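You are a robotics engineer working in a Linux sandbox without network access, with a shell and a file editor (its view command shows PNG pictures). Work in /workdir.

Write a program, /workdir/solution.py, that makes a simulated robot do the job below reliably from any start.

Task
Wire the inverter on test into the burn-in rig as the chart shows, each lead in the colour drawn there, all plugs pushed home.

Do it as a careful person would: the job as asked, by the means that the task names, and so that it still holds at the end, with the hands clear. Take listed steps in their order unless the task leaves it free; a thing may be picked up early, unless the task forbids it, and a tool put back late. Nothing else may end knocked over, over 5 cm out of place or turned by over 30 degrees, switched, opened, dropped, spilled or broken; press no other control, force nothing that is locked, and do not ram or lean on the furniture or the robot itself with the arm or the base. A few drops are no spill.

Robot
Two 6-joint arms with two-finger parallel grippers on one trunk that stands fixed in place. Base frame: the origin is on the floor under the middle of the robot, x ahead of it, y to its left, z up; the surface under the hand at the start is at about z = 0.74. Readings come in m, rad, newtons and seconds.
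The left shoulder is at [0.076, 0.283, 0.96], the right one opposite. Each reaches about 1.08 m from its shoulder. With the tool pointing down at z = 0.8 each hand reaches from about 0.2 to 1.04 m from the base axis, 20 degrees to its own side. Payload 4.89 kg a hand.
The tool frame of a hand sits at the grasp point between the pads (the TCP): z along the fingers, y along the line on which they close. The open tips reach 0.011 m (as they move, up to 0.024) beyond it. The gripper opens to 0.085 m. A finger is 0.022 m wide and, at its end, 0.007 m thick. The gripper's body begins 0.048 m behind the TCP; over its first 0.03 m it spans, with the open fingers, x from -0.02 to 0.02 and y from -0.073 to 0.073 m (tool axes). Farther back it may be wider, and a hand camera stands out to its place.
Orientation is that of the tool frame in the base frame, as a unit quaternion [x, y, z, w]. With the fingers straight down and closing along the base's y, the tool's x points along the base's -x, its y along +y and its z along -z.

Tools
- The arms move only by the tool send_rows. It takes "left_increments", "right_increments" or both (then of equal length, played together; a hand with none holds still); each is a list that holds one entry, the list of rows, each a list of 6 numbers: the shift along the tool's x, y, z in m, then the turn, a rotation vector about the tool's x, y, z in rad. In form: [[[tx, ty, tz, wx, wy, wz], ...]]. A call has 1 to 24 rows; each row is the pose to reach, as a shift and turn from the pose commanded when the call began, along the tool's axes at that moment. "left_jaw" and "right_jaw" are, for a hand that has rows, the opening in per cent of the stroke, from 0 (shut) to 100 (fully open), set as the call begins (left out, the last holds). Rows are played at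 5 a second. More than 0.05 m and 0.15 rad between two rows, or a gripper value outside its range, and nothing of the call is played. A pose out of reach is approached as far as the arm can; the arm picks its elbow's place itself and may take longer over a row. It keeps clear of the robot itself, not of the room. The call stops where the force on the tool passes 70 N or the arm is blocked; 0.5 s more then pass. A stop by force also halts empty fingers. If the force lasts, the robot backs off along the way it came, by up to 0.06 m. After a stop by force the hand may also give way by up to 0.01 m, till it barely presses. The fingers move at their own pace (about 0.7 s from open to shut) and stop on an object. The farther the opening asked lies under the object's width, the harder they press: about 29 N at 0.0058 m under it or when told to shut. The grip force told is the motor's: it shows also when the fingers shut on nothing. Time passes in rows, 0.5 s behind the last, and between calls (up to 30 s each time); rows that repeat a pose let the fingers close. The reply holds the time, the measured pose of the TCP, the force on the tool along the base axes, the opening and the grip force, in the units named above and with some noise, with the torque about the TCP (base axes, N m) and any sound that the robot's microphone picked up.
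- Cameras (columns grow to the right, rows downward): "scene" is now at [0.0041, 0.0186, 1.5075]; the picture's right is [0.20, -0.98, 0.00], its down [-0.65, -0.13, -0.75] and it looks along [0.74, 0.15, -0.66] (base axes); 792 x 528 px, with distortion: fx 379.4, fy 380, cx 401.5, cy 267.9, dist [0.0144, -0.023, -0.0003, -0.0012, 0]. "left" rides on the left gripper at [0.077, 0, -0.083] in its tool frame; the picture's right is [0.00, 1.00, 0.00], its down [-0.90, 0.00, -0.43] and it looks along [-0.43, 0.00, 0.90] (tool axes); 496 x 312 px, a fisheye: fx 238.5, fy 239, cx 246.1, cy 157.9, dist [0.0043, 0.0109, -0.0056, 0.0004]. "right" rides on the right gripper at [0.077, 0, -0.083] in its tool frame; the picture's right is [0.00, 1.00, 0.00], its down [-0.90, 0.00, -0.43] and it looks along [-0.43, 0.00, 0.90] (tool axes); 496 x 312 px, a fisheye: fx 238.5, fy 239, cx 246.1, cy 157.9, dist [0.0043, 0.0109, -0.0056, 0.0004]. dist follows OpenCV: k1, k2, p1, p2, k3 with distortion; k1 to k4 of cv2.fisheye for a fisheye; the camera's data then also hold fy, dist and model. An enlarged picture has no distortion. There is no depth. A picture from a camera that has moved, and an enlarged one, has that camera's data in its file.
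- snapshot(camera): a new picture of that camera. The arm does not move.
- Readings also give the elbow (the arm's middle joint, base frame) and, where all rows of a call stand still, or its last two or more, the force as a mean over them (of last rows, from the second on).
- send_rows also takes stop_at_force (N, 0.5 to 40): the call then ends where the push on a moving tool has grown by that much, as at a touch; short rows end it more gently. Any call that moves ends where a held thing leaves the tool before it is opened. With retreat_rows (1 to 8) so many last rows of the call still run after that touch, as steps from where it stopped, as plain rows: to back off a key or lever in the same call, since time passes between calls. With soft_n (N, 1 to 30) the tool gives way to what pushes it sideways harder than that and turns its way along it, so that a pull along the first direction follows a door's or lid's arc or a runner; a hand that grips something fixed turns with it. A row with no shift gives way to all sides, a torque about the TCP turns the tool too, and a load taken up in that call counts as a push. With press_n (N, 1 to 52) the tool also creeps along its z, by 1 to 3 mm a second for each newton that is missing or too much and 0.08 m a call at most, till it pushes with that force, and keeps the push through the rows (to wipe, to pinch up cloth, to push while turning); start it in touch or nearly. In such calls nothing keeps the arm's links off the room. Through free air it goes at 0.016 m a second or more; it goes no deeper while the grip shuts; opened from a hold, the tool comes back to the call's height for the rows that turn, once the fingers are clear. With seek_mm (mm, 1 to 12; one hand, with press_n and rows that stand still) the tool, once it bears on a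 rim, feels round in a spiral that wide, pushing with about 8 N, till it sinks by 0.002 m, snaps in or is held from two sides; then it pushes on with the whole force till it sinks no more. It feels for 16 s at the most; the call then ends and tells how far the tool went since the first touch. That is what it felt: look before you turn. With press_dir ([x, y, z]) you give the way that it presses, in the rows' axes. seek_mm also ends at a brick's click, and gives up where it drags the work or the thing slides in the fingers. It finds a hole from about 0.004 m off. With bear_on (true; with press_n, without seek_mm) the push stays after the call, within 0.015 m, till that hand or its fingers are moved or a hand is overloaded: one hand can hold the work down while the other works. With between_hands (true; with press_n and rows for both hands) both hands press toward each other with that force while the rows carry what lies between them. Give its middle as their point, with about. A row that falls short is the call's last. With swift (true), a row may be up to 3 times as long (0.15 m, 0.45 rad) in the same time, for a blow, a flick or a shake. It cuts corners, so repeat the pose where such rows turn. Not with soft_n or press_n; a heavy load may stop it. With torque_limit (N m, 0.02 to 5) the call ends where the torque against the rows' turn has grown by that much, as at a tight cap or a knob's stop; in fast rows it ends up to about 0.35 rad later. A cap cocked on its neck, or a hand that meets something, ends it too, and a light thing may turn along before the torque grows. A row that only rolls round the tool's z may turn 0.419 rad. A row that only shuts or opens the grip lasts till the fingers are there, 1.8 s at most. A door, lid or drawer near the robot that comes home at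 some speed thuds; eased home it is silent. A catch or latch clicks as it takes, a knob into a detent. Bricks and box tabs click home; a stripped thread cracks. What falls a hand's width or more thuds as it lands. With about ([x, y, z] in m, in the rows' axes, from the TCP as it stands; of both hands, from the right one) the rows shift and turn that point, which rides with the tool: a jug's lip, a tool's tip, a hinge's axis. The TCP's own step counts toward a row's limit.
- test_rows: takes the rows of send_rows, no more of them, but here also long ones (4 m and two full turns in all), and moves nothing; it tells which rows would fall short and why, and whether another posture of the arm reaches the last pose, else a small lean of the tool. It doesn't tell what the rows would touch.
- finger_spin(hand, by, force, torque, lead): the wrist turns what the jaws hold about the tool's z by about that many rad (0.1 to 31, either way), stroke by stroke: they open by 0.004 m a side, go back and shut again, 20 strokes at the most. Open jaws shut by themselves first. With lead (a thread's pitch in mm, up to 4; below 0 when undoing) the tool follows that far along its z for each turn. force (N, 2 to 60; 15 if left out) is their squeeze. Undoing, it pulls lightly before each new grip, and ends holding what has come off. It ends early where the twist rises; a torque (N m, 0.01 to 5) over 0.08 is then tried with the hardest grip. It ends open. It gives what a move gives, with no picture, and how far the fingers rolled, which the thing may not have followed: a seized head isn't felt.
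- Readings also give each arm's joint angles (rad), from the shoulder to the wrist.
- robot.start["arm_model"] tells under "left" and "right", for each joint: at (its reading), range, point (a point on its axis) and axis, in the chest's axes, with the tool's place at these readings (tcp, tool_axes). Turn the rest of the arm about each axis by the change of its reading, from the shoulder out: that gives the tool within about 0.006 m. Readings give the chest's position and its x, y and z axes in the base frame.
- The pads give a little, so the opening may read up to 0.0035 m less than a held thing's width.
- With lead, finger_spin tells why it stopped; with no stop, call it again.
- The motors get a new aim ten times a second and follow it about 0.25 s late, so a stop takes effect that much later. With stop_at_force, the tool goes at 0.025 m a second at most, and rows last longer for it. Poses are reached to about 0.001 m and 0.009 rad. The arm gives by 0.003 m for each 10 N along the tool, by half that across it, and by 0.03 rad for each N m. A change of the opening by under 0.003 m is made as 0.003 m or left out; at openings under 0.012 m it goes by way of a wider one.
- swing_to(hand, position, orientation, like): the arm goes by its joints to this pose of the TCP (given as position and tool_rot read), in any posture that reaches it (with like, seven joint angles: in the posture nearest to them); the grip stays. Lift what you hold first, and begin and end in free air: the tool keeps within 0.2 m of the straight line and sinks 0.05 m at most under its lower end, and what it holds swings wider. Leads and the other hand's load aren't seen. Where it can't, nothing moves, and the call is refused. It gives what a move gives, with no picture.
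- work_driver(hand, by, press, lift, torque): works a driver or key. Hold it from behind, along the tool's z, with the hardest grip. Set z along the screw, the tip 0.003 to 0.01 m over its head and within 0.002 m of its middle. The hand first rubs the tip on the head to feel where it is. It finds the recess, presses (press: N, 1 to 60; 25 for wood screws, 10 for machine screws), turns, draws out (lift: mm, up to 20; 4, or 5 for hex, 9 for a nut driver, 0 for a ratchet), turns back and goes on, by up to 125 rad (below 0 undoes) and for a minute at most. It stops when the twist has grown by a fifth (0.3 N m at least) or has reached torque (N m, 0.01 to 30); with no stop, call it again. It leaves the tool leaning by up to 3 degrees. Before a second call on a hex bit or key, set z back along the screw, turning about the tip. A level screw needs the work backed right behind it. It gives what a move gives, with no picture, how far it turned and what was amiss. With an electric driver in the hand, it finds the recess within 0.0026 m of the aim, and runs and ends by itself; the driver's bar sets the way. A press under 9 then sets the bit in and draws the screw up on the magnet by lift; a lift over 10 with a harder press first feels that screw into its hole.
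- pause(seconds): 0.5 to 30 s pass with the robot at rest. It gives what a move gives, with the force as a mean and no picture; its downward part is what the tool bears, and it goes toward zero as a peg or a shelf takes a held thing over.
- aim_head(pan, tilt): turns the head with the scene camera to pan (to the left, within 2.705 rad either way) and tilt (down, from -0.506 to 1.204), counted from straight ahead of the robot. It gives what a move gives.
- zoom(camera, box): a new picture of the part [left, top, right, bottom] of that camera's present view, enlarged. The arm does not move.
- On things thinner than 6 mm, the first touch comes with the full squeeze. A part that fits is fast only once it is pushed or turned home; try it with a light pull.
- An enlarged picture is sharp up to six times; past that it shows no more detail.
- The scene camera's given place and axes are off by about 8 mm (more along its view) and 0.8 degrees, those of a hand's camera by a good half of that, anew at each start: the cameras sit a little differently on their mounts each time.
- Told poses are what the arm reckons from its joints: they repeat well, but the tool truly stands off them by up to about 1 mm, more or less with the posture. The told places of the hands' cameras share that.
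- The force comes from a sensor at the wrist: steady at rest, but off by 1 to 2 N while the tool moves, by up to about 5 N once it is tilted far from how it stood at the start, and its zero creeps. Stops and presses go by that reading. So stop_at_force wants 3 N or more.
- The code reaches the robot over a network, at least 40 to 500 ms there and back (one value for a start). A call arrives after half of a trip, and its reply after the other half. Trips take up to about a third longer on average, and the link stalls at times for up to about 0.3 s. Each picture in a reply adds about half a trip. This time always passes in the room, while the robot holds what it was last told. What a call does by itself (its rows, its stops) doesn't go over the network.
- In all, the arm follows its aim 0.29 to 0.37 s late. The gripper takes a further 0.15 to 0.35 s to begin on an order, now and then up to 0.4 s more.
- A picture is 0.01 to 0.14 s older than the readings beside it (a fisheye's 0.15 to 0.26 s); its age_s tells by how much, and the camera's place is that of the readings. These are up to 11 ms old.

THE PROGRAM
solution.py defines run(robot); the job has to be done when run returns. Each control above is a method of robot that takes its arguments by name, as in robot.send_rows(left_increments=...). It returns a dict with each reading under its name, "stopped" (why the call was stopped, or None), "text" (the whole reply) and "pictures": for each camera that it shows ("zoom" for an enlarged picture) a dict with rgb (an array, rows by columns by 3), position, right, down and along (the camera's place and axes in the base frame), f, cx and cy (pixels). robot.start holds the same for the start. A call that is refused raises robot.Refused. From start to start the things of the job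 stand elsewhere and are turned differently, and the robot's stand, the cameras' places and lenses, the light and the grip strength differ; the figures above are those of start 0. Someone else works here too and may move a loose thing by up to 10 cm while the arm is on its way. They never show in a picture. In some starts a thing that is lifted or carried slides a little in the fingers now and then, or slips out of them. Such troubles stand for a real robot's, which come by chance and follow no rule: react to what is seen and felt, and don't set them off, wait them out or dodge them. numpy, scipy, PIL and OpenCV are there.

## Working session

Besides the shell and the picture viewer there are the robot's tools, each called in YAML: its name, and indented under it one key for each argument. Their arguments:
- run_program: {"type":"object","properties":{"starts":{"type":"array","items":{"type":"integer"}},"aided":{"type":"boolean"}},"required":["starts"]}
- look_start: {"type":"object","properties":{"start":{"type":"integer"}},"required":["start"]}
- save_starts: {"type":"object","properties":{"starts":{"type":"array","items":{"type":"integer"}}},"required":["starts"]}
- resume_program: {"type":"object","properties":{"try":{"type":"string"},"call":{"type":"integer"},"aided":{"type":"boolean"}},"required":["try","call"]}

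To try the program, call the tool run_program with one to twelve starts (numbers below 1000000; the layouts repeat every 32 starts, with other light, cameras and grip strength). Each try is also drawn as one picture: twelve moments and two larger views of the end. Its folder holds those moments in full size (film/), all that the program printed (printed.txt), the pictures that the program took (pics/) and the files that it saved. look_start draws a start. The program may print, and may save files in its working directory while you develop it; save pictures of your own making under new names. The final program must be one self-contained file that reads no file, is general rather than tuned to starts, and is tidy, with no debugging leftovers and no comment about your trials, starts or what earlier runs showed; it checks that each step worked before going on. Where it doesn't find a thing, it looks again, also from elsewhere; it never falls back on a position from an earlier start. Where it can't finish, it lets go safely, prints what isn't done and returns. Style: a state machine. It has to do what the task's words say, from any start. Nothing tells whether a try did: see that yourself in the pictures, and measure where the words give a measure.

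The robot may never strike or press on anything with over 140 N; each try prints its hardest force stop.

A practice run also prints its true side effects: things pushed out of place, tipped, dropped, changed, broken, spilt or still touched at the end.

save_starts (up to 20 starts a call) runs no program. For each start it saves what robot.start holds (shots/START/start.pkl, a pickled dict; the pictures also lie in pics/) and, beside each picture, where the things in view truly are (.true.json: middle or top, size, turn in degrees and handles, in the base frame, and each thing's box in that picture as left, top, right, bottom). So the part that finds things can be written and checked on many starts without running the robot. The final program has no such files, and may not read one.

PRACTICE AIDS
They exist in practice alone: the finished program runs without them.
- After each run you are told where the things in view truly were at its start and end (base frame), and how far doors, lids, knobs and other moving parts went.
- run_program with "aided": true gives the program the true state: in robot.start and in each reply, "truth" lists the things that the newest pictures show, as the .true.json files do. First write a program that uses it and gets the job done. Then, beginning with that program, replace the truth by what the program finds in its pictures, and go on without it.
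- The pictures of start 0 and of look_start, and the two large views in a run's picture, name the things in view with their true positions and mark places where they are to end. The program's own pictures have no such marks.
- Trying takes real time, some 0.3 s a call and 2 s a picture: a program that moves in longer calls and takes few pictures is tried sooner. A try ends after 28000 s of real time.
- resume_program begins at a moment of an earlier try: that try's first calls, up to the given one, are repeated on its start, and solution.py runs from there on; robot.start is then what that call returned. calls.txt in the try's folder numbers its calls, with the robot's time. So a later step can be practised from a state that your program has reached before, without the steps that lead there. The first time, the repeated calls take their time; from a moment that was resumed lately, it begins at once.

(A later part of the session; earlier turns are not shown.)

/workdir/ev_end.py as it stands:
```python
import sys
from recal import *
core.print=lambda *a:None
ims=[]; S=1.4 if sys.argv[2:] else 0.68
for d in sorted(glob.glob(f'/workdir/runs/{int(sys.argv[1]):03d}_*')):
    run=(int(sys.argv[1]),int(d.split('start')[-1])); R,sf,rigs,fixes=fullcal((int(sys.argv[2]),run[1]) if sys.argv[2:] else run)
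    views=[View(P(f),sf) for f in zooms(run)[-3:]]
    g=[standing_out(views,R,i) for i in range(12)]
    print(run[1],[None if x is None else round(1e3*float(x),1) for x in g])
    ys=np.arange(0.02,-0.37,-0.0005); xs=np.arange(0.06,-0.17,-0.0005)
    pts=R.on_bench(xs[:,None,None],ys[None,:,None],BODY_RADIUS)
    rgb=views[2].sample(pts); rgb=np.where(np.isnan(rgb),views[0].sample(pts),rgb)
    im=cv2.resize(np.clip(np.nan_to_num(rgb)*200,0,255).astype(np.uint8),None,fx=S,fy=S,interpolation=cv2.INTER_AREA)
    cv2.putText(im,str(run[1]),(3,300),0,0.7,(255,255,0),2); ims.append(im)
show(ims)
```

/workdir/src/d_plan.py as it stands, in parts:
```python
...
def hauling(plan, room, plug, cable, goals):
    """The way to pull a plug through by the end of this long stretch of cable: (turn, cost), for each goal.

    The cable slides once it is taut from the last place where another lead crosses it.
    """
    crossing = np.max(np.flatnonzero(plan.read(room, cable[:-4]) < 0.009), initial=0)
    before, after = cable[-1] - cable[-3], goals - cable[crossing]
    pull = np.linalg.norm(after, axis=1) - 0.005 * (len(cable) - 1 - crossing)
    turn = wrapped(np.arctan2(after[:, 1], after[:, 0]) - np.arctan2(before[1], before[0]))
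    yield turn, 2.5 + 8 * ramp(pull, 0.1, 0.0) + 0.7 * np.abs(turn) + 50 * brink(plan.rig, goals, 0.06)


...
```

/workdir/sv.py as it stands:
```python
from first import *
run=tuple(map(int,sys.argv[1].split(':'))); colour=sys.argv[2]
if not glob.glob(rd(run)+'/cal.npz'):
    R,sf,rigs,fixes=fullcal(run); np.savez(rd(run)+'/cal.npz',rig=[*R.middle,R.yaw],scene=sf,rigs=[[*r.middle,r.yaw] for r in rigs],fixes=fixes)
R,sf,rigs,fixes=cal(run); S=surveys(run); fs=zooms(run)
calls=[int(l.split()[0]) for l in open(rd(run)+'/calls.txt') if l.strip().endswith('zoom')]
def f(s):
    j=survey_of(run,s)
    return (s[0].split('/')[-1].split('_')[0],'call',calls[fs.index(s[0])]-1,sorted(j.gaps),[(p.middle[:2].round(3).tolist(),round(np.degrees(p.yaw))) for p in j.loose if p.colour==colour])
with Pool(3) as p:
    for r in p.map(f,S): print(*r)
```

```bash
cd /workdir && cat src/e_job.py
```

```text
# ---------------------------------------------------------------- the job

class Job:
    """The state machine.  Each state is a method that returns the next, or None at the end."""

    def __init__(self, robot):
        self.robot = robot
        self.arms = [Arm(robot, "left"), Arm(robot, "right")]
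        self.scene, self.scene_pose, self.scene_sighting = Camera(robot, "scene"), None, None
        self.rig, self.plan, self.loose, self.gaps = None, None, [], {}
        self.heard, self.pressed = set(), set()  # sockets whose plugs snapped in; were pressed in silence
        self.seats = {}                          # each plug's gap as first seen after it was pushed
        self.snags = set()                       # sockets whose plugs are first to be drawn elsewhere
        self.fumbled = set()                     # colours whose last plug sat askew in the fingers
        self.draws = []                          # where a plug lay and where its cable was drawn
        self.drawn = set()                       # sockets whose leads have been drawn clear
        self.unseen = []                         # where a hand's camera did not find a plug
        self.tries, self.searches = np.zeros(12, int), 0
        self.arm = self.plug = self.socket = self.grip = self.overhead = None
        self.held = self.backing = self.hole = self.clearance = self.misses = None

    @property
    def filled(self):
        return set(self.gaps)

    def run(self):
        state, refusals = self.locate_rig, 0
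        while state and refusals < 5:
            try:
                state = state()
            except self.robot.Refused as refusal:
                print(f"The robot refused a call: {refusal}")
                refusals += 1
                state = self.let_go if self.arm and refusals < 4 else self.give_up

    def report(self, what):
        print(f"{NAME[self.socket]}: {what}")

    # ---- finding the rig

    def locate_rig(self):
        for arm in self.arms:
            arm.park()
        for pan, tilt in ((0.0, 0.72), (0.15, 0.6), (-0.15, 0.85)):
            self.robot.aim_head(pan=pan, tilt=tilt)
            self.scene_pose = camera_pose(self.robot.snapshot(camera="scene")["pictures"]["scene"])
            for distance in (0.83, 0.7, 1.0):
                guess = Rig(np.array([distance, 0.0, BENCH_HEIGHT + SOCKET_HEIGHT]))
                view = self.scene.look(self.scene_pose, around(guess.sockets, 0.15))
                self.scene_sighting = sight(view, guess, 0.12, 0.4)
                if len(self.scene_sighting[1]) >= 6:
                    self.rig, _, _ = adjust([self.scene_sighting], guess, [0.3, 0.3, 0.005, 0.1])
                    return self.calibrate
        print("The rig's sockets were not found.")
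        return self.give_up

    def calibrate(self):
        """Finds how each camera sits on its mount, and with that the rig's exact place."""
        for arm in self.arms:
            if not any(self.calibrate_hand(arm, back) for back in (0.11, 0.14, 0.17)):
                print(f"The {arm.name} hand's camera did not find the sockets.")
                return self.give_up
            arm.park()
        self.rig = Rig(np.mean([arm.rig.middle for arm in self.arms], 0),
                       np.mean([arm.rig.yaw for arm in self.arms]))
        _, self.scene.fix, _ = adjust([self.scene_sighting], self.rig, [1e-5] * 4)
        return self.survey

    def calibrate_hand(self, arm, back):
        """Looks at the sockets from several sides, and at the fingertips.  Tells whether all agrees."""
        rig, sightings, doubt = self.rig, [], [0.03, 0.03, 0.005, 0.05]
        for left, height, tilt, yaw in ((0.05, 0.12, 0.4, 0.5), (0.12, 0.10, 0.7, 0.0),
                                        (0.22, 0.15, 0.3, 0.0), (0.30, 0.12, 0.4, -0.5)):
            pose = Pose(rig.on_bench(-back, left * arm.side, height),
                        pointing(rig.yaw + yaw * arm.side, tilt))
            (arm.move if sightings else arm.travel)(pose, opening=STROKE)
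            near = rig.on_bench(0, (left + 0.15 * yaw) * arm.side, SOCKET_HEIGHT)
            view = arm.look(around([near + 0.11 * way * rig.left for way in (-1, 1)], 0.04))
            sightings.append(sight(view, rig, 0.04, 0.06))
        print([len(s[1]) for s in sightings], len(self.scene_sighting[1]))  # dev
        sightings = [sighting for sighting in sightings if sighting[1]]
        if len(sightings) < 3:
            return False
        _, arm.camera.fix, _ = adjust(sightings, rig, doubt)
        spot = rig.on_bench(-0.09 - back, 0.4 * arm.side, 0.15)
        arm.move(Pose(spot, pointing(rig.yaw, -0.1)), opening=0.0)
        arm.set_jaws(0.0)
        mark = arm.pose.outer(FINGERTIP_MARK)
        view = arm.look(around(mark, 0.025))
        print("mark", view.pixels(mark), find_fingertips(view, arm.pose), view.pixel_size(mark), arm.camera.fix, arm.pose.position, Rotation.from_matrix(arm.pose.axes).as_quat().round(5).tolist())  # dev
        if (pixel := find_fingertips(view, arm.pose)) is None:
            return False
        arm.rig, arm.camera.fix, misfit = adjust(sightings, rig, doubt, [(view, mark, pixel)])
        print(arm.rig, arm.camera.fix, misfit)  # dev
        return misfit < 0.8

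    # ---- finding the plugs

    def missing(self, colour):
        """How many plugs of this colour are neither in a socket nor found on the bench."""
        return (sum(COLOUR[i] == colour for i in range(12) if i not in self.gaps)
                - sum(plug.colour == colour for plug in self.loose))

    def gather(self, plan, views):
        """Adds the missing plugs that the map shows.  Tells whether all are found now."""
        for colour in filter(self.missing, COLOURS):
            known = [plug.middle for plug in self.loose]
            known += [plan.flattened(self.rig.seated(i).at(along - gap)) for i, gap in self.gaps.items()
                      if COLOUR[i] == colour for along in np.linspace(TAIL, FACE, 9)]
            new = [plug for plug in loose_plugs(plan, views, colour)
                   if all(np.linalg.norm(plug.middle - point) > 0.01 for point in known)]
            self.loose += new[:self.missing(colour)]
        self.plan.add_pins(self.loose)
        return not any(map(self.missing, COLOURS))

    def survey(self):
        """Finds which sockets are filled and where the loose plugs lie."""
        for arm in self.arms:
            arm.park()
        rig = self.rig
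        corners = np.array([rig.on_bench(depth, left) for left in (-0.21, 0.21) for depth in (-0.33, 0.1)])
        views = [self.scene.look(self.scene_pose, corners + left * rig.left) for left in (0.0, 0.38, -0.38)]
        self.plan = Plan(views, rig, rig.on_bench(-0.36, -0.6), rig.on_bench(0.05, 0.6), 0.001)
        self.gaps = {i: gap for i in range(12) if (gap := standing_out(views, rig, i)) is not None}
        self.seats = {i: self.seats.get(i, max(gap, 0)) for i, gap in self.gaps.items()}
        print("filled", {i: round(1e3 * g, 1) for i, g in self.gaps.items()})  # dev
        self.loose = []
        return self.choose if self.gather(self.plan, views) or self.searches >= PATIENCE else self.search

    def search(self):
        """Looks for the missing plugs from above, with the hands' cameras."""
        self.searches += 1
        print("Missing: ", [c for c in COLOURS if self.missing(c)])  # dev
        near = np.mean([OFFSET[-1] / 2 - OFFSET[i] for i in range(12) if self.missing(COLOUR[i])])
        for left in sorted((0.36, 0.12, -0.12, -0.36), key=lambda left: abs(left - near)):
            arm = self.arms[left < 0]
            self.arms[left > 0].park()
            if self.gather(self.map_from_above(arm, left), [self.overhead]):
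                break
        for arm in self.arms:
            arm.park()
        return self.choose

    def map_from_above(self, arm, left):
        """A hand's map of the whole depth of the bench at this place along the rig."""
        spot = arm.rig.on_bench(-BENCH_DEPTH / 2, left)
        self.overhead = arm.look_down(spot - 0.02 * arm.rig.inward + 0.35 * UP, -0.1, around(spot, 0.17))
        return Plan([self.overhead], arm.rig, spot - 0.17, spot + 0.17, 0.001)

    def choose(self):
        for socket in self.unseated():
            if self.tries[socket] < PATIENCE:
                self.socket, self.arm = socket, self.nearest_arm([self.rig.seated(socket)])
                self.tries[socket] += 1
                del self.seats[socket]
                jammed = socket in self.pressed - self.heard and self.tries[socket] < PATIENCE - 2
                return self.unplug if jammed else self.reach_back
        options = [option for option in moves(self.plan, self.loose, self.filled)
                   if self.tries[option[2]] < PATIENCE]
        if not options:
            return self.reel_in if self.unseated() or len(self.filled) < 12 else self.finish
        bias = [0.5 * self.tries[socket] - 2 * (socket in self.drawn) for socket in range(12)]
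        _, self.plug, self.socket = min(options, key=lambda option: option[0] + bias[option[2]])
        self.arm = self.nearest_arm([self.plug, self.rig.seated(self.socket)])
        self.tries[self.socket] += 1
        print("==", self.socket, self.arm.name, self.plug.middle, round(np.degrees(self.plug.yaw)), [(round(o[0], 1), o[2]) for o in options])  # dev
        return self.inspect

    def unseated(self):
        """The sockets whose plugs were not heard to snap in, stand out, or have crept out since."""
        return [i for i, gap in self.gaps.items()
                if i not in self.heard or gap > (PROVEN_GAP if i in self.pressed else HOME_GAP)
                or gap > self.seats.get(i, gap) + CREEP]

    def nearest_arm(self, plugs):
        poses = [Grip(plug.middle, plug.yaw, WORK_TILT, 0).pose for plug in plugs]
        return min(self.arms, key=lambda arm: max(np.linalg.norm(arm.wrist(pose)) for pose in poses))

    # ---- picking a plug up

    def miss(self):
        """Surveys anew.  If that showed the plug at the same place again, draws it into view."""
        self.report("the hand's camera does not find the plug where it was seen")
        again = any(np.linalg.norm(self.plug.middle - middle) < 0.01 for middle in self.unseen)
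        self.unseen.append(self.plug.middle)
        return self.draw(self.plan) if again else self.survey

    def vain_draws(self):
        """The points at which a cable was drawn while the chosen plug lay about where it still does."""
        return [point for middle, point in self.draws if np.linalg.norm(middle - self.plug.middle) < 0.02]

    def inspect(self):
        """Looks at the plug from above, and picks a grip on it."""
        arm, rig, spot = self.arm, self.arm.rig, self.plug.at(WAIST)
        self.overhead = arm.look_down(spot - 0.04 * rig.inward + 0.26 * UP, 0.1, around(spot, 0.06))
        plan = Plan([self.overhead], rig, spot - 0.055, spot + 0.055, 0.0005)
        if (plug := find_again(self.overhead, plan, self.plug, self.plan.eye)) is None:
            return self.miss
        self.loose[self.loose.index(self.plug)] = plug
        self.plug = plug
        plan.add_pins(self.loose)
        self.grip, cost = plug_grip(plan, self.plug, fixed_things(rig, self.filled))
        self.backing = 0.03 * overhung(plan, self.plug)
        print("inspect", self.plug.middle, self.grip, round(cost, 2), "backing", self.backing)  # dev
        bearable = 0.7 + 0.3 * self.tries[self.socket] + 2 * len(self.vain_draws())
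        if cost > bearable or self.socket in self.snags or not arm.reaches(self.grip.pose):
            self.snags.discard(self.socket)
            return self.draw_clear
        return self.grasp

    def set_down_fingers(self, grip):
        """Lowers the open fingers till they touch.  Tells whether they got low enough for the grip."""
        arm, pose = self.arm, grip.pose
        arm.move(pose.shifted(0.006 * UP), pose.shifted(-0.004 * UP), pace=[0.005, 0.0013],
                 opening=grip.opening, stop_at_force=4)
        print("touch", arm.pose.position - pose.position, bool(arm.stopped))  # dev
        if arm.pose.position[2] > pose.position[2] + 0.0055:
            self.report("the fingers came down on something")
            return False
        return True

    def draw_clear(self):
        """Draws a plug that the fingers cannot get at out into the open, by its cable."""
        self.report("no room to grip the plug, drawing it clear")
        arm = min(self.arms, key=lambda arm: np.linalg.norm(self.plug.middle[:2] - arm.foot))
        if arm is not self.arm:
            self.arm.park()
        self.arm, rig = arm, arm.rig
        plan = self.map_from_above(arm, (self.plug.middle - rig.middle) @ rig.left)
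        plan.add_pins(self.loose)
        return self.draw(plan)

    def reel_in(self):
        """Draws in the cable of a plug that was not found, as when it hangs over the bench's edge."""
        for socket in (MATE[i] for i in self.filled if MATE[i] not in self.filled):
            if self.missing(COLOUR[socket]) and self.tries[socket] < PATIENCE:
                self.socket, self.plug = socket, self.plan.far_end(self.rig.seated(MATE[socket]))
                self.arm = self.nearest_arm([self.plug])
                self.tries[socket] += 1
                self.report("the plug is not to be seen, drawing its cable in")
                return self.draw(self.plan)
        return self.give_up

    def draw(self, plan):
        arm, rig, mate = self.arm, self.arm.rig, MATE[self.socket]
        anchor = rig.seated(mate).at(TAIL) if mate in self.filled else None
        shift = plan_shift(plan, self.plug, fixed_things(rig, self.filled), arm,
                           rig.sockets[self.socket], anchor, self.vain_draws())
        self.draws.append((self.plug.middle, shift[0].point if shift else self.plug.middle))
        if shift is None:
            return self.survey
        self.drawn |= {self.socket, mate}
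        grip, goal = shift[0], shift[1].pose
        entry = grip.entry or grip
        arm.travel(entry.pose.shifted(0.06 * UP), entry.pose.shifted(0.03 * UP), opening=entry.opening)
        if grip.entry:
            arm.move(entry.pose.shifted(0.008 * UP), pace=0.005, stop_at_force=4)
            arm.set_jaws(grip.opening)
        if self.set_down_fingers(grip):
            arm.set_jaws(0.0, 0.0005 * UP)
            print("cable", arm.width)  # dev
            if 0.001 < arm.width < 0.007:
                arm.move(grip.pose.shifted(0.008 * UP), goal.shifted(0.008 * UP), goal.shifted(0.002 * UP),
                         pace=[0.004, 0.01, 0.003], stop_at_force=8)
                print("drawn", arm.pose.position - goal.position, arm.force, arm.width, bool(arm.stopped))  # dev
        return self.withdraw

    def lean_with(self, plug):
        """Leans the grip as far as the plug slopes.  Tells whether the hand has room for that."""
        arm, point = self.arm, self.grip.point + plug.at(WAIST) - self.plug.at(WAIST)
        self.grip = grip = Grip(point, self.grip.yaw, WORK_TILT + min(plug.pitch, 0.25), self.grip.opening)
        if hand_hits(grip.pose, grip.opening, fixed_things(arm.rig, self.filled)):
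            return False
        return arm.reaches(grip.pose) and arm.move(grip.pose.shifted(0.025 * UP), pace=0.015)

    def grasp(self):
        arm, hover = self.arm, self.grip.pose.shifted(0.03 * UP)
        arm.travel(hover.shifted(0.03 * UP), hover, opening=self.grip.opening + 0.004)
        view = arm.look(around(self.plug.at(np.array([TAIL, FACE])), 0.012))
        propped = self.plug.colour in self.fumbled or self.plug.middle[2] > arm.rig.bench + 2 * BODY_RADIUS
        plug = find_lying_plug([self.overhead, view], self.plug, propped)
        if fit_plug([view], plug, [0.001, 0.001, 0.001, 0.02, 0.02])[1] < 0.25:
            self.report("the plug has moved")
            return self.withdraw
        if not -0.12 < plug.pitch < 0.2 and not self.lean_with(plug):
            self.report("no room to grip the plug as it stands")
            self.snags.add(self.socket)
            return self.withdraw
        if not self.set_down_fingers(self.grip):
            return self.withdraw
        arm.set_jaws(0.0, 0.0003 * UP)
        if not 0.0095 < arm.width < 0.0135:
            print("width", arm.width)  # dev
            self.report("the fingers did not close on the plug alone")
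            return self.withdraw
        self.held, self.misses = centred(plug.seen_from(arm.pose)), 0
        return self.carry

    # ---- putting it in

    def presenting(self, tip):
        """The pose at which the held plug points straight at the panels with its tip here."""
        axes = pointing(self.arm.rig.yaw, WORK_TILT)
        axes = turned(np.clip(np.cross(axes @ self.held.axis, self.arm.rig.inward), -0.25, 0.15)) @ axes
        return Pose(tip - axes @ self.held.at(TIP), axes)

    def lost_plug(self):
        """The state to go on with if the plug's body has left the fingers, else None."""
        if self.arm.width > 0.009:
            return None
        self.report("the plug slipped out of the fingers")
        return self.put_back if self.arm.width > 0.002 else self.let_go

    def snagged(self):
        """The state to go on with if a pull stopped the last move, else None."""
        if not self.arm.stopped:
            return None
        self.report("a cable holds the hand back")
        self.snags.add(self.socket)
        return self.put_back

    def carry(self):
        """Takes the plug to its socket, first backing it out from under a cable if need be."""
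        arm, rig = self.arm, self.arm.rig
        socket = rig.sockets[self.socket]
        if self.backing:
            low = arm.pose.shifted(0.005 * UP)
            arm.move(low, low.shifted(-self.backing * self.plug.axis), pace=0.005, stop_at_force=SNAG_FORCE)
        if not arm.stopped and arm.move(arm.pose.shifted(0.012 * UP), pace=0.006):
            arm.move(arm.pose.shifted(0.055 * UP), self.presenting(socket - 0.045 * rig.inward + 0.03 * UP),
                     self.presenting(socket - 0.02 * rig.inward), pace=0.02, stop_at_force=SNAG_FORCE)
        print("carried", arm.force, arm.width) if np.linalg.norm(arm.force) > 2.5 or arm.width < 0.011 else 0  # dev
        return self.lost_plug() or self.snagged() or self.aim

    def aim(self):
        """Finds the plug and the hole in one picture."""
        arm, rig = self.arm, self.arm.rig
        socket = rig.sockets[self.socket]
        view = arm.look(around([arm.pose.outer(self.held.at(TAIL - 0.006)), socket], 0.012))
        expected = self.held.carried_by(arm.pose)
        plug, agreement = find_held_plug(view, expected)
        self.held = plug.seen_from(arm.pose)
        again = plug.colour in self.fumbled
        askew = abs(self.presenting(socket).axes[2] @ self.held.axis) > 0.06
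        if askew or agreement < (0.5 if again else 0.63):
            self.report("the plug has turned in the fingers")
            self.fumbled.add(plug.colour)
            if again:
                self.snags.add(self.socket)
            return self.put_back
        hole = find_hole(view, rig, socket)
        print("hole", None if hole is None else (hole - socket).round(4)) if hole is None or np.linalg.norm(hole - socket) > 0.001 else 0  # dev
        self.hole = socket if hole is None else hole
        self.clearance = 0.003 + min(2 * np.linalg.norm(plug.at(TIP) - expected.at(TIP)), 0.007)
        return self.enter

    def sunk(self):
        """How far the pin is in its socket."""
        return (self.arm.pose.outer(self.held.at(TIP)) - self.hole) @ self.arm.rig.inward

    def enter(self):
        """Puts the pin half way in, feeling for the hole if it meets the panel."""
        arm, inward = self.arm, self.arm.rig.inward
        before = self.presenting(self.hole - self.clearance * inward + 0.0003 * UP)
        arm.move(before, pace=0.008)
        arm.settle(before)
        arm.tare()
        if state := self.lost_plug():
            return state
        arm.move(before.shifted((self.clearance + 0.01) * inward), pace=0.0015, stop_at_force=14)
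        print("enter", round(self.sunk(), 4), arm.force, bool(arm.stopped))  # dev
        if arm.stopped:
            arm.seek(inward)
            arm.relax()
            print("SEEK", (arm.pose.outer(self.held.at(TIP)) - self.hole).round(4), arm.force, arm.snapped)  # dev
        if self.sunk() > 0.004 or arm.snapped:
            return self.lost_plug() or self.push
        self.report("the pin did not find its hole")
        self.misses += 1
        arm.move(arm.pose.shifted(-0.012 * inward), self.presenting(self.hole - 0.02 * inward), pace=0.006)
        return self.lost_plug() or (self.aim if self.misses < 2 else self.put_back)

    def push(self):
        """Pushes the plug by its body, till it snaps in or the fingers slide on it."""
        arm = self.arm
        self.heard.discard(self.socket)
        self.pressed.discard(self.socket)
        self.fumbled.discard(self.held.colour)
        line = Pose(arm.pose.position, self.presenting(self.hole).axes)
        arm.drive(line, self.held.at(WAIST), arm.rig.inward, TIP - FACE + 0.002 - self.sunk(), 28)
        if arm.snapped:
            self.heard.add(self.socket)
            return self.let_go
        self.gaps[self.socket] = 0.006
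        arm.set_jaws(0.022)
        return self.press_home

    def pressing(self):
        """The pose with the fingers behind the shoulder of a plug that stands out, and their middle."""
        rig, gap = self.arm.rig, self.gaps[self.socket]
        behind = rig.seated(self.socket).at(SHOULDER - gap - FINGER_HALF_WIDTH - 0.001)
        pose = Grip(behind - 0.004 * UP, rig.yaw, PRESS_TILT, 0.022).pose
        return pose, pose.local(behind)

    def reach_back(self):
        self.report("the plug is not quite home")
        self.arm.travel(self.pressing()[0].shifted(0.04 * UP), opening=0.022)
        return self.press_home

    def press_home(self):
        """Shuts the fingers behind the plug's shoulder, where they cannot slide, and pushes on that."""
        arm, (pose, held_at) = self.arm, self.pressing()
        if arm.move(pose, pace=0.005, stop_at_force=6):
            arm.tare()
            arm.set_jaws(0.0)
            print("relief", arm.width)  # dev
            if arm.width > 0.003:
                line = pose.shifted(0.0005 * min(self.tries[self.socket], 5) * UP)
                arm.drive(line, held_at, arm.rig.inward, self.gaps[self.socket] + 0.007, 45)
                (self.heard if arm.snapped else self.pressed).add(self.socket)
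        return self.let_go

    def unplug(self):
        """Draws out a plug that will not go home, as when a cable is caught behind it."""
        self.report("the plug will not go home, taking it out")
        arm, rig = self.arm, self.arm.rig
        self.pressed.discard(self.socket)
        plug = rig.seated(self.socket)
        plug.middle = plug.at(-self.gaps[self.socket])
        pose = Grip(plug.at(WAIST), rig.yaw, WORK_TILT, 0.022).pose
        arm.travel(pose.shifted(0.04 * UP), opening=0.022)
        if not arm.move(pose, pace=0.005, stop_at_force=6):
            return self.let_go
        arm.set_jaws(0.0)
        self.held = plug.seen_from(arm.pose)
        if not arm.move(pose.shifted(-0.022 * rig.inward), pace=0.003, stop_at_force=40):
            arm.relax()
            return self.let_go
        print("unplugged", arm.width, arm.force)  # dev
        spot = rig.on_bench(-0.11, (plug.middle - rig.middle) @ rig.left, BODY_RADIUS)
        self.grip = Grip(spot, rig.yaw, WORK_TILT, 0.022)
        self.snags.add(self.socket)
        return self.put_back

    def put_back(self):
        """Lays the held plug down on the bench, at the place of the present grip."""
        arm, rig, pose = self.arm, self.arm.rig, self.grip.pose
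        back = np.clip(rig.depth(arm.pose.outer(self.held.at(TIP))) + 0.045, 0, 0.03)
        arm.move(arm.pose.shifted(back * (UP - rig.inward)), pose.shifted(0.065 * UP),
                 pose.shifted(0.035 * UP), pace=0.02, stop_at_force=SNAG_FORCE)
        arm.move(pose.shifted(0.001 * UP), pace=0.004, stop_at_force=5)
        return self.withdraw

    def let_go(self):
        """Opens the fingers at a socket and lifts them off the plug."""
        self.arm.set_jaws(0.022)
        self.arm.move(self.arm.pose.shifted(0.045 * UP - 0.005 * self.rig.inward), pace=0.015)
        return self.withdraw

    def withdraw(self):
        """Lets go and leaves.  A cable that hangs on the hand gets slack and room to fall off."""
        arm, start = self.arm, self.arm.pose
        arm.set_jaws(0.022)
        arm.move(start.shifted(0.02 * UP), pace=0.01, stop_at_force=SNAG_FORCE)
        if arm.leave():
            return self.survey
        spot = start.position + 0.02 * UP - max(self.rig.depth(start.position) + 0.08, 0) * self.rig.inward
        for opening, turn in ((0.06, 0.0), (0.06, 0.6), (0.06, -0.6), (0.0, 0.0), (STROKE, 0.0)):
            self.report("a cable hangs on the hand")
            low = Pose(spot, turned(turn * UP) @ start.axes)
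            above = low.shifted(max(arm.pose.position[2] - spot[2], 0) / 2 * UP)
            arm.move(above, low, pace=0.02, stop_at_force=SNAG_FORCE)
            arm.set_jaws(opening)
            if arm.leave():
                return self.survey
        return self.give_up

    # ---- the end

    def finish(self):
        print("All six leads are in.")

    def give_up(self):
        undone = [NAME[i] for i in range(12) if i not in self.filled or i in self.unseated()]
        print("Not plugged home:", ", ".join(undone))
        for arm in self.arms:
            arm.park(stop_at_force=SNAG_FORCE)


def run(robot):
    Job(robot).run()
```

```bash
cd /workdir && cat src/a_head.py src/c_robot.py src/z_dev.py; cat build.py
```

```text
"""Wires the inverter on test into the burn-in rig.

The scene camera surveys the bench, and a hand's camera guides each grasp and each
insertion.  The job itself is the state machine in the class Job.
"""
import itertools
from dataclasses import dataclass

import cv2
import numpy as np
from scipy import ndimage
from scipy.optimize import least_squares
from scipy.spatial import cKDTree
from scipy.spatial.transform import Rotation

UP = np.array([0.0, 0.0, 1.0])

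# The rig.  Its twelve sockets, from left to right: name, colour, distance from the first.
SOCKETS = [
    ("supply +", "red", 0.0), ("supply -", "black", 0.050),
    ("ammeter IN", "red", 0.141), ("ammeter OUT", "red", 0.189),
    ("inverter DC-", "black", 0.263), ("inverter DC+", "red", 0.309),
    ("inverter L", "brown", 0.375), ("inverter N", "blue", 0.421),
    ("inverter EARTH", "green", 0.467),
    ("load L", "brown", 0.545), ("load N", "blue", 0.595), ("load EARTH", "green", 0.645),
]
NAME, COLOUR, OFFSET = zip(*SOCKETS)
CHART = [(0, 2), (1, 4), (3, 5), (6, 9), (7, 10), (8, 11)]
MATE = dict(CHART + [line[::-1] for line in CHART])
COLOURS = ("red", "black", "brown", "blue", "green")
SOCKET_HEIGHT = 0.042
DISC_RADIUS = 0.010
RING_RADIUS = 0.0028
RIG_HEIGHT = 0.130
RIG_HALF_WIDTH = 0.39
BENCH_HEIGHT = 0.74
BENCH_DEPTH = 0.28

# A lead.  Places along a plug count from its middle toward its pin.
TAIL, SHOULDER, WAIST, FACE, TIP = -0.028, -0.018, -0.009, 0.012, 0.028
TAIL_RADIUS, NECK_RADIUS, BODY_RADIUS, RIM_RADIUS = 0.0026, 0.0040, 0.0060, 0.0054
CABLE_RADIUS, CABLE_LENGTH = 0.002, 0.35

# The hands.
STROKE = 0.085
FINGER_REACH = 0.024
FINGER_HALF_WIDTH = 0.011
FINGER_THICKNESS = 0.007
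FINGERTIP_MARK = np.array([FINGER_HALF_WIDTH, 0.0, 0.0202])
MOUNT_DOUBT = [0.006, 0.006, 0.012, 0.01, 0.01, 0.01]
WORK_TILT, PRESS_TILT = 0.25, 0.04
ARM_FOOT = np.array([0.06, 0.42])
ARM_REACH = 0.90
PARK_HEIGHT = BENCH_HEIGHT + 0.26
WRIST_LENGTH = 0.25
ARM_GIVE = 0.00022
ARM_SAG = 0.15

# The job: how far a seated plug may seem to stand out (more if it has snapped in and a further
# press did not move it) and to creep out later, the pull that tells of a caught cable, and how
# many tries a socket may take.
HOME_GAP, PROVEN_GAP, CREEP = 0.0015, 0.0025, 0.0006
SNAG_FORCE = 9
PATIENCE = 16


def unit(v):
    return v / np.linalg.norm(v, axis=-1, keepdims=True)


def heading(yaw):
    return np.stack([np.cos(yaw), np.sin(yaw), np.zeros_like(yaw)], -1)


def wrapped(angle):
    return (angle + np.pi) % (2 * np.pi) - np.pi


def ramp(value, zero, one):
    return np.clip((value - zero) / (one - zero), 0, 1)


def turned(rotvec):
    return Rotation.from_rotvec(rotvec).as_matrix()


def pointing(yaw, tilt):
    """The tool's axes when its fingers point down, leaning by `tilt` toward `yaw`."""
    return turned(yaw * UP) @ turned([0, -tilt, 0]) @ np.diag([-1.0, 1.0, -1.0])


@dataclass
class Pose:
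    position: np.ndarray
    axes: np.ndarray

    @property
    def yaw(self):
        return np.arctan2(-self.axes[0, 1], self.axes[1, 1])

    def shifted(self, shift):
        return Pose(self.position + shift, self.axes)

    def local(self, points):
        return (points - self.position) @ self.axes

    def outer(self, points):
        return self.position + points @ self.axes.T


@dataclass
class Rig:
    """The row of sockets: its middle, and the way that plugs go in."""
    middle: np.ndarray
    yaw: float = 0.0

    @property
    def inward(self):
        return heading(self.yaw)

    @property
    def left(self):
        return heading(self.yaw + np.pi / 2)

    @property
    def sockets(self):
        return self.middle + np.outer(OFFSET[-1] / 2 - np.array(OFFSET), self.left)

    @property
    def bench(self):
        return self.middle[2] - SOCKET_HEIGHT

    def depth(self, points):
        """How far points lie behind the panels; below zero in front of them."""
        return (points - self.middle) @ self.inward

    def on_bench(self, depth, left, height=0.0):
        return self.middle + depth * self.inward + left * self.left + (height - SOCKET_HEIGHT) * UP

    def seated(self, socket):
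        """The plug as it sits when it is home in this socket."""
        return Plug(COLOUR[socket], self.sockets[socket] - FACE * self.inward, self.inward)


@dataclass(eq=False)
class Plug:
    colour: str
    middle: np.ndarray
    axis: np.ndarray

    @property
    def yaw(self):
        return np.arctan2(self.axis[1], self.axis[0])

    @property
    def pitch(self):
        return np.arcsin(self.axis[2])

    def at(self, along):
        return self.middle + np.multiply.outer(along, self.axis)

    def seen_from(self, pose):
        return Plug(self.colour, pose.local(self.middle), self.axis @ pose.axes)

    def carried_by(self, pose):
        return Plug(self.colour, pose.outer(self.middle), pose.axes @ self.axis)



# ---------------------------------------------------------------- the robot

class Camera:
    """Takes enlarged pictures; `fix` is the error of its mounting, as far as it is known."""

    def __init__(self, robot, name):
        picture = robot.start["pictures"][name]
        self.robot, self.name, self.fix = robot, name, np.zeros(6)
        self.f, self.centre = picture["f"], np.array([picture["cx"], picture["cy"]])
        self.size = np.array(picture["rgb"].shape[1::-1])
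        self.fisheye = picture.get("model") == "fisheye"

    def look(self, pose, points):
        """A view of the box round these points, for the camera standing at `pose`."""
        local = pose.local(np.array(points))
        radius = np.linalg.norm(local[:, :2], axis=1, keepdims=True) + 1e-9
        angle = np.minimum(np.arctan2(radius, local[:, 2:]), 1.3)
        pixels = self.centre + self.f * local[:, :2] / radius * (angle if self.fisheye else np.tan(angle))
        low = np.clip(pixels.min(0), 0, self.size - 40)
        high = np.clip(pixels.max(0), low + 40, self.size)
        box = [int(edge) for edge in (*low, *high)]
        return View(self.robot.zoom(camera=self.name, box=box)["pictures"]["zoom"], self.fix)


class Arm:
    """An arm with its gripper and its camera.  `rig` is the rig as that camera sees it."""

    def __init__(self, robot, name):
        self.robot, self.name, self.side = robot, name, 1 if name == "left" else -1
        self.foot = ARM_FOOT * [1, self.side]
        self.camera, self.rig, self.yaw, self.snapped = Camera(robot, name), None, 0.0, False
        self.idle_force = np.zeros(3)
        self._read(robot.start)
        eye = camera_pose(robot.start["pictures"][name])
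        self.mount = Pose(self.pose.local(eye.position), self.pose.axes.T @ eye.axes)

    def _read(self, reply):
        self.pose = Pose(np.array(reply[f"{self.name}_position"]),
                         Rotation.from_quat(reply[f"{self.name}_tool_rot"]).as_matrix())
        self.yaw += wrapped(self.pose.yaw - self.yaw)
        self.force = np.array(reply[f"{self.name}_ft_force"]) - self.idle_force
        self.width = reply[f"{self.name}_width"]
        self.stopped = reply["stopped"]
        self.snapped |= "snap" in reply["text"]

    def tare(self):
        """Counts forces and sounds from now on."""
        self.idle_force = self.idle_force + self.force
        self.force, self.snapped = np.zeros(3), False

    def _send(self, rows, opening=None, **options):
        options[f"{self.name}_increments"] = [np.asarray(rows, float).tolist()]
        if opening is not None:
            options[f"{self.name}_jaw"] = 100 * opening / STROKE
        self._read(self.robot.send_rows(**options))

    def wrist(self, pose):
        return (pose.position - WRIST_LENGTH * pose.axes[:, 2])[:2] - self.foot

    def roll(self, pose):
        """How far the wrist is rolled at this pose."""
        return wrapped(pose.yaw - np.arctan2(*self.wrist(pose)[::-1]))

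    def reaches(self, pose):
        return np.linalg.norm(self.wrist(pose)) < ARM_REACH and abs(self.roll(pose)) < 2.8

    def _route(self, goals, paces):
        """Poses that lead through the goals without winding the wrist past its ends."""
        route, start, yaw = [], self.pose, self.yaw
        for goal, pace in zip(goals, np.broadcast_to(paces, len(goals))):
            turn = np.arctan2(*self.wrist(goal)[::-1]) + self.roll(goal) - yaw
            lean = Rotation.from_matrix((turned(turn * UP) @ start.axes).T @ goal.axes).as_rotvec()
            shift = goal.position - start.position
            count = int(0.98 + max(np.linalg.norm(shift) / pace,
                                   (abs(turn) + np.linalg.norm(lean)) / np.clip(5 * pace, 0.03, 0.14)))
            route += [Pose(start.position + share * shift,
                           turned(share * turn * UP) @ start.axes @ turned(share * lean))
                      for share in np.arange(1, count + 1) / count]
            start, yaw = goal, yaw + turn
        return route

    def move(self, *goals, pace=0.045, opening=None, **options):
        """Goes through the goals by `pace` metres a row.  Tells whether nothing stopped it."""
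        route = self._route(goals, pace) + [goals[-1]]
        for first in range(0, len(route), 20):
            rows = [[*self.pose.local(pose.position),
                     *Rotation.from_matrix(self.pose.axes.T @ pose.axes).as_rotvec()]
                    for pose in route[first:first + 20]]
            if first:
                lead = np.multiply.outer([1 / 3, 2 / 3], rows[0])
                rows = [*lead, *rows]
            self._send(rows, opening, **options)
            if self.stopped:
                return False
        return True

    def settle(self, goal):
        """Takes out what is left of the way to the goal."""
        for _ in range(2):
            if np.linalg.norm(goal.position - self.pose.position) > 0.0005:
                self.move(goal, pace=0.01)

    def set_jaws(self, opening, shift=np.zeros(3)):
        self._send([[*shift @ self.pose.axes, 0, 0, 0]] * 3, opening)

    def relax(self):
        """Yields to the force on the tool, so that the hand does not spring when it opens."""
        for _ in range(2):
            if np.linalg.norm(self.force) > 6:
                self.move(self.pose.shifted(ARM_GIVE * self.force), pace=0.003)

    def seek(self, direction):
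        """Feels round for a hole in what the held pin bears on, and pushes the pin in."""
        self._send(np.zeros((3, 6)), press_n=15, seek_mm=5, press_dir=(direction @ self.pose.axes).tolist())

    def drive(self, line, held_at, way, length, limit):
        """Pushes the held plug along `way` till it snaps, by `length` and with `limit` N at most.

        Under load the arm sags and swerves, which would cock the pin.  So each step leads
        the tool's point `held_at` back to its height at the pose `line`, and yields sideways.
        """
        start, side = line.outer(held_at), np.cross(UP, way)
        height = start[2]
        for _ in range(16):
            now, last = self.pose.outer(held_at), self.snapped
            if (now - start) @ way > length or -self.force @ way > (20 if last else limit):
                break
            height += ARM_GIVE * (self.force[2] - np.clip(self.force[2], -2.5, 2.5))
            step = 0.002 if last else 0.003
            shift = (step * way + (height - now[2] + ARM_SAG * step) * UP
                     + 0.7 * ARM_GIVE * (self.force @ side) * side)
            turn = Rotation.from_matrix(self.pose.axes.T @ line.axes).as_rotvec()
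            self._send([[*shift @ self.pose.axes, *turn]] * 3, about=held_at.tolist())
            print("   drive", (1e3 * (self.pose.outer(held_at) - start)).round(1), self.force.round(1), self.width, self.snapped)  # dev
            if last or self.stopped:
                break
        self.relax()

    def park(self, **options):
        """Takes the hand out of the scene camera's view of the bench.  Tells whether it got there."""
        goal = Pose(np.array([0.5, 0.62 * self.side, PARK_HEIGHT]), pointing(0.0, 0.0))
        return np.linalg.norm(goal.position - self.pose.position) < 0.02 or self.travel(goal, **options)

    def leave(self):
        """Rises out of the cables' reach and parks, slowly.  Tells whether nothing held it back."""
        above = self.pose.shifted((PARK_HEIGHT - self.pose.position[2]) * UP - 0.05 * self.rig.inward)
        return self.move(above, stop_at_force=SNAG_FORCE) and self.park(stop_at_force=SNAG_FORCE)

    def travel(self, *goals, **options):
        """Goes to the goals by way of a height that clears the rig."""
        level = BENCH_HEIGHT + RIG_HEIGHT + 0.045
        ends = [end.shifted(max(level - end.position[2], 0) * UP) for end in (self.pose, goals[0])]
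        return self.move(*ends, *goals, **options)

    def look_down(self, eye, tilt, points):
        """Takes the camera to `eye`, high over the bench, and looks at the points."""
        axes = pointing(self.rig.yaw, tilt)
        self.travel(Pose(eye - axes @ self.mount.position, axes), opening=STROKE)
        return self.look(points)

    def look(self, points):
        """Lets the arm come to rest, since pictures lag behind the readings, and takes a view."""
        self._read(self.robot.pause(seconds=0.5))
        eye = Pose(self.pose.outer(self.mount.position), self.pose.axes @ self.mount.axes)
        return self.camera.look(eye, points)


def around(points, margin):
    """The points, each with its neighbours at this distance along the base's axes."""
    return (np.atleast_2d(points)[:, None] + margin * np.vstack([np.eye(3), -np.eye(3)])).reshape(-1, 3)


def run(robot):
    import time, traceback, pickle, builtins, re, io, os
    np.set_printoptions(precision=4, suppress=True, linewidth=250)
    out = open("log.txt", "w")
    def show(*a):
        line = re.sub(r"np\.(float64|int64|bool_)\(([^()]*)\)", r"\2", " ".join(map(str, a))).replace("array", "")
        line = re.sub(r"(\d\.\d{4})\d+", r"\1", line)
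        out.write(line + "\n"); out.flush()
        if re.match(r"[A-Za-z +-]+: |All|Not|The|Trace|Miss", line): builtins.print(f"{spy.n} {spy.clock}", line[:600])
    globals()["print"] = show
    class Spy:
        def __init__(s): s.start, s.Refused, s.n, s.clock, s.zooms = robot.start, robot.Refused, 0, 0, 0
        def __getattr__(s, name):
            def call(**k):
                s.n += 1
                r = getattr(robot, name)(**k)
                s.zooms += name == "zoom"
                s.clock = r.get("clock", s.clock)
                heard = [l for l in r["text"].split("\n") if l.startswith("heard") and l != "heard: snap"]
                if heard: show("   ", s.n, heard)
                if r.get("stopped") and "as much as was asked" not in r["stopped"]: show("   ", s.n, "STOPPED", r["stopped"][:140])
                return r
            return call
    spy = Spy(); t0 = time.time()
    if robot.start["clock"] > 1:
        folder = open("/workdir/resume.txt").read().strip()
        spy.start = pickle.load(open(f"/workdir/shots/{int(folder.split('start')[-1]) % 32}/start.pkl", "rb"))
    job = Job(spy)
    state = job.locate_rig
    if robot.start["clock"] > 1:
        c = np.load(open("/workdir/resume.txt").read().strip() + "/cal.npz"); R = lambda a: Rig(a[:3], float(a[3]))
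        job.rig, job.scene.fix = R(c["rig"]), c["scene"]
        for arm, r, f in zip(job.arms, c["rigs"], c["fixes"]): arm.rig, arm.camera.fix = R(r), f; arm._read(robot.pause(seconds=0.5))
        job.heard = set(range(12)) - set(map(int, open("/workdir/silent.txt").read().split())); job.pressed = set(range(12)) - job.heard; job.gaps = {}; job.seats = eval(open("/workdir/seats.txt").read())
        job.scene_pose = camera_pose(spy.snapshot(camera="scene")["pictures"]["scene"])
        first = open("/workdir/first.txt").read().split()
        state = getattr(job, first[0])
        if first[1:]: job.arm, job.socket = job.arms[int(first[1])], int(first[2])
    try:
        stop = int(open("/workdir/stop.txt").read())
        while state and spy.n < stop:
            show(f"[{state.__name__} call {spy.n} zoom {spy.zooms} t {spy.clock} real {time.time() - t0:.0f}]")
            if state.__name__ == "survey":
                np.savez("cal.npz", rig=[*job.rig.middle, job.rig.yaw], scene=job.scene.fix, rigs=[[*a.rig.middle, a.rig.yaw] for a in job.arms], fixes=[a.camera.fix for a in job.arms])
            state = state()
    except Exception:
        show(traceback.format_exc()[-1500:])
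    builtins.print("gaps", [round(1e3 * float(g), 1) for g in job.gaps.values()], "real", round(time.time() - t0))
import sys,re
src=''.join(open(f'/workdir/src/{n}.py').read() for n in ('a_head','b_vision','c_robot','d_plan','e_job'))
open('/workdir/core.py','w').write(src)
if 'final' in sys.argv:
    out=re.sub(r'\n{4,}','\n\n\n',''.join(l for l in src.splitlines(True) if not l.rstrip().endswith('# dev')))
else:
    out=src+open('/workdir/src/z_dev.py').read()
open('/workdir/solution.py','w').write(out)
```

```bash
cd /workdir && python ev_end.py 041 2>&1 | tail -20
```

```text
196 [0.3, 0.2, 0.3, 0.4, 0.5, 0.9, 0.3, 0.7, 0.6, 0.4, 0.4, 0.5]
198 [0.5, -0.1, -0.3, 0.5, 0.3, 0.4, 0.5, 0.8, 1.3, 0.7, 0.7, 0.9]
204 [-0.0, -0.1, 0.6, 0.4, 0.2, 0.3, 0.8, 0.5, 0.3, 0.4, 0.5, 0.4]
208 [0.6, 0.2, 0.4, 0.7, 0.4, 0.6, 0.3, 0.6, 0.5, 0.3, 0.3, 0.3]
211 [0.4, 0.3, 1.0, 1.0, 1.3, 0.8, 1.1, 1.2, 1.1, 0.9, 0.8, 0.9]
213 [0.5, 0.3, 0.3, 0.3, 0.2, 0.7, 0.5, 0.4, 1.1, -0.0, 0.9, 0.7]
216 [0.2, -0.2, -0.1, 0.6, 0.3, 0.6, 0.3, 0.1, 1.2, 0.2, 0.2, 0.5]
219 [0.1, 0.2, 0.2, 0.4, 0.6, 0.5, 0.3, 0.6, 0.5, 0.8, 0.5, 0.6]
223 [0.1, 0.1, -0.0, 0.8, 0.3, 0.5, 0.7, 0.7, 0.7, 0.4, 0.4, 0.9]
227 [0.3, 0.1, 0.3, 0.6, 0.1, 0.5, 0.4, 0.4, 0.2, 0.3, 0.3, 0.7]
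239 [0.3, -0.0, 0.3, 0.0, 0.3, 0.2, 0.1, 0.3, 0.1, None, 0.4, 0.5]
271 [0.5, 0.5, 0.8, 0.4, 0.3, 0.6, 0.4, 0.3, 0.4, 0.7, 0.3, 0.5]
```

View /workdir/v/a.png

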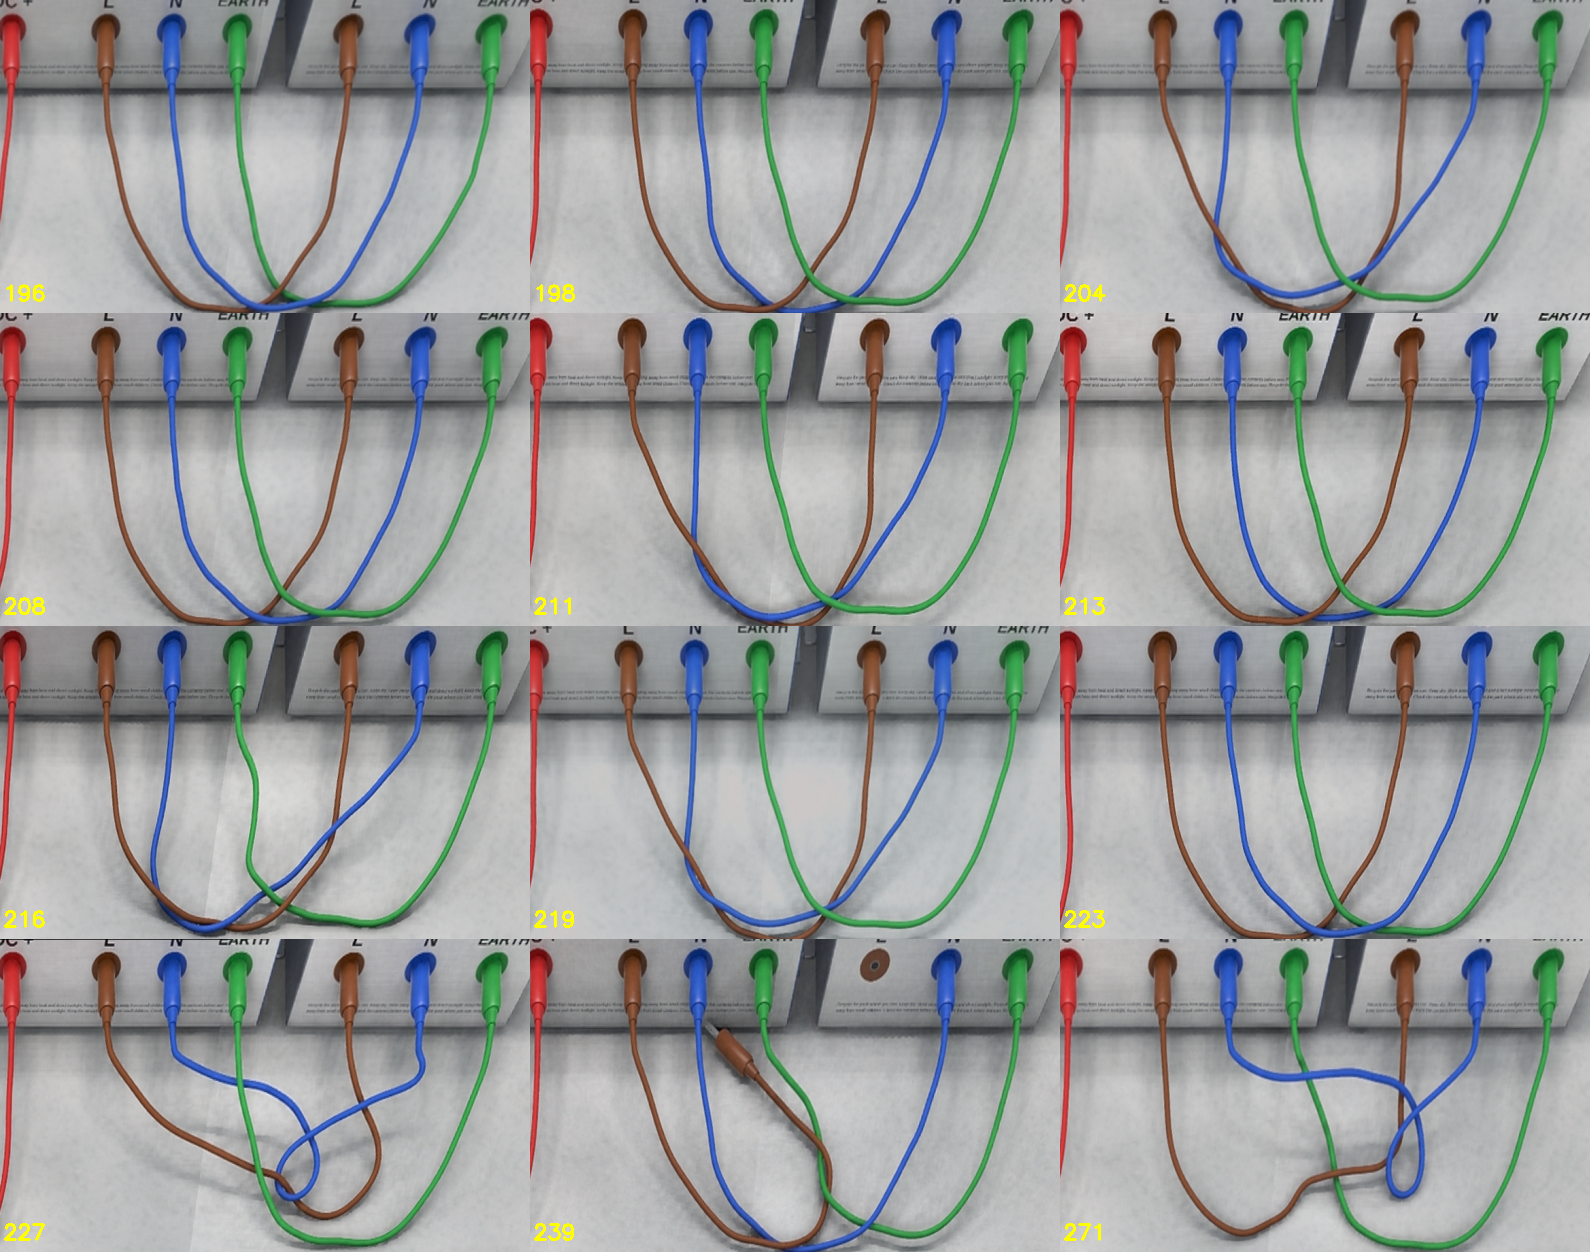

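```bash
cd /workdir && sed -i 's/yield turn, 2.5 + 8 \* ramp(pull/yield turn, 3 + 8 * ramp(pull/' src/d_plan.py && echo 150 > stop.txt && python build.py && ls runs | tail -5 && python sv.py 041:239 brown | head -40
```

```text
041_start223
041_start227
041_start239
041_start271
042_start239
049 call 39 [] [([0.741, -0.2], 15), ([0.747, -0.142], 11)]
089 call 70 [8] [([0.746, -0.13], 5), ([0.803, -0.165], -36)]
125 call 99 [8, 11] [([0.747, -0.139], 4), ([0.799, -0.174], -26)]
162 call 131 [8, 10, 11] [([0.747, -0.14], 4), ([0.799, -0.174], -26)]
182 call 148 [8, 10, 11] [([0.747, -0.14], 4), ([0.799, -0.174], -26)]
215 call 178 [7, 8, 10, 11] [([0.747, -0.14], 4), ([0.799, -0.174], -25)]
234 call 195 [7, 8, 10, 11] [([0.747, -0.14], 4), ([0.809, -0.167], -10)]
252 call 212 [7, 8, 10, 11] [([0.747, -0.138], 3), ([0.804, -0.165], -4)]
274 call 232 [7, 8, 10, 11] [([0.747, -0.138], 3), ([0.804, -0.165], -4)]
308 call 263 [6, 7, 8, 10, 11] [([0.804, -0.164], -1)]
327 call 281 [6, 7, 8, 10, 11] [([0.797, -0.133], 29)]
345 call 298 [6, 7, 8, 10, 11] [([0.803, -0.141], 34)]
364 call 315 [6, 7, 8, 10, 11] []
387 call 337 [6, 7, 8, 10, 11] [([0.806, -0.143], 31)]
405 call 354 [6, 7, 8, 10, 11] []
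428 call 376 [6, 7, 8, 10, 11] [([0.808, -0.149], 31)]
449 call 396 [6, 7, 8, 10, 11] [([0.808, -0.149], 31)]
467 call 413 [6, 7, 8, 10, 11] []
490 call 435 [6, 7, 8, 10, 11] [([0.808, -0.15], 31)]
509 call 453 [6, 7, 8, 10, 11] [([0.809, -0.141], 33)]
528 call 471 [6, 7, 8, 10, 11] [([0.81, -0.126], 38)]
547 call 489 [6, 7, 8, 10, 11] [([0.812, -0.129], 44)]
564 call 506 [6, 7, 8, 10, 11] [([0.811, -0.128], 43)]
582 call 523 [6, 7, 8, 10, 11] [([0.809, -0.12], 39)]
614 call 554 [5, 6, 7, 8, 10, 11] [([0.809, -0.12], 39)]
644 call 583 [3, 5, 6, 7, 8, 10, 11] [([0.809, -0.12], 39)]
674 call 612 [0, 3, 5, 6, 7, 8, 10, 11] [([0.809, -0.12], 39)]
702 call 640 [0, 2, 3, 5, 6, 7, 8, 10, 11] [([0.809, -0.12], 39)]
721 call 658 [0, 2, 3, 5, 6, 7, 8, 10, 11] [([0.811, -0.126], 43)]
752 call 688 [0, 2, 3, 4, 5, 6, 7, 8, 10, 11] [([0.812, -0.126], 43)]
769 call 705 [0, 2, 3, 4, 5, 6, 7, 8, 10, 11] [([0.811, -0.126], 43)]
802 call 737 [0, 1, 2, 3, 4, 5, 6, 7, 8, 10, 11] [([0.811, -0.126], 43)]
```

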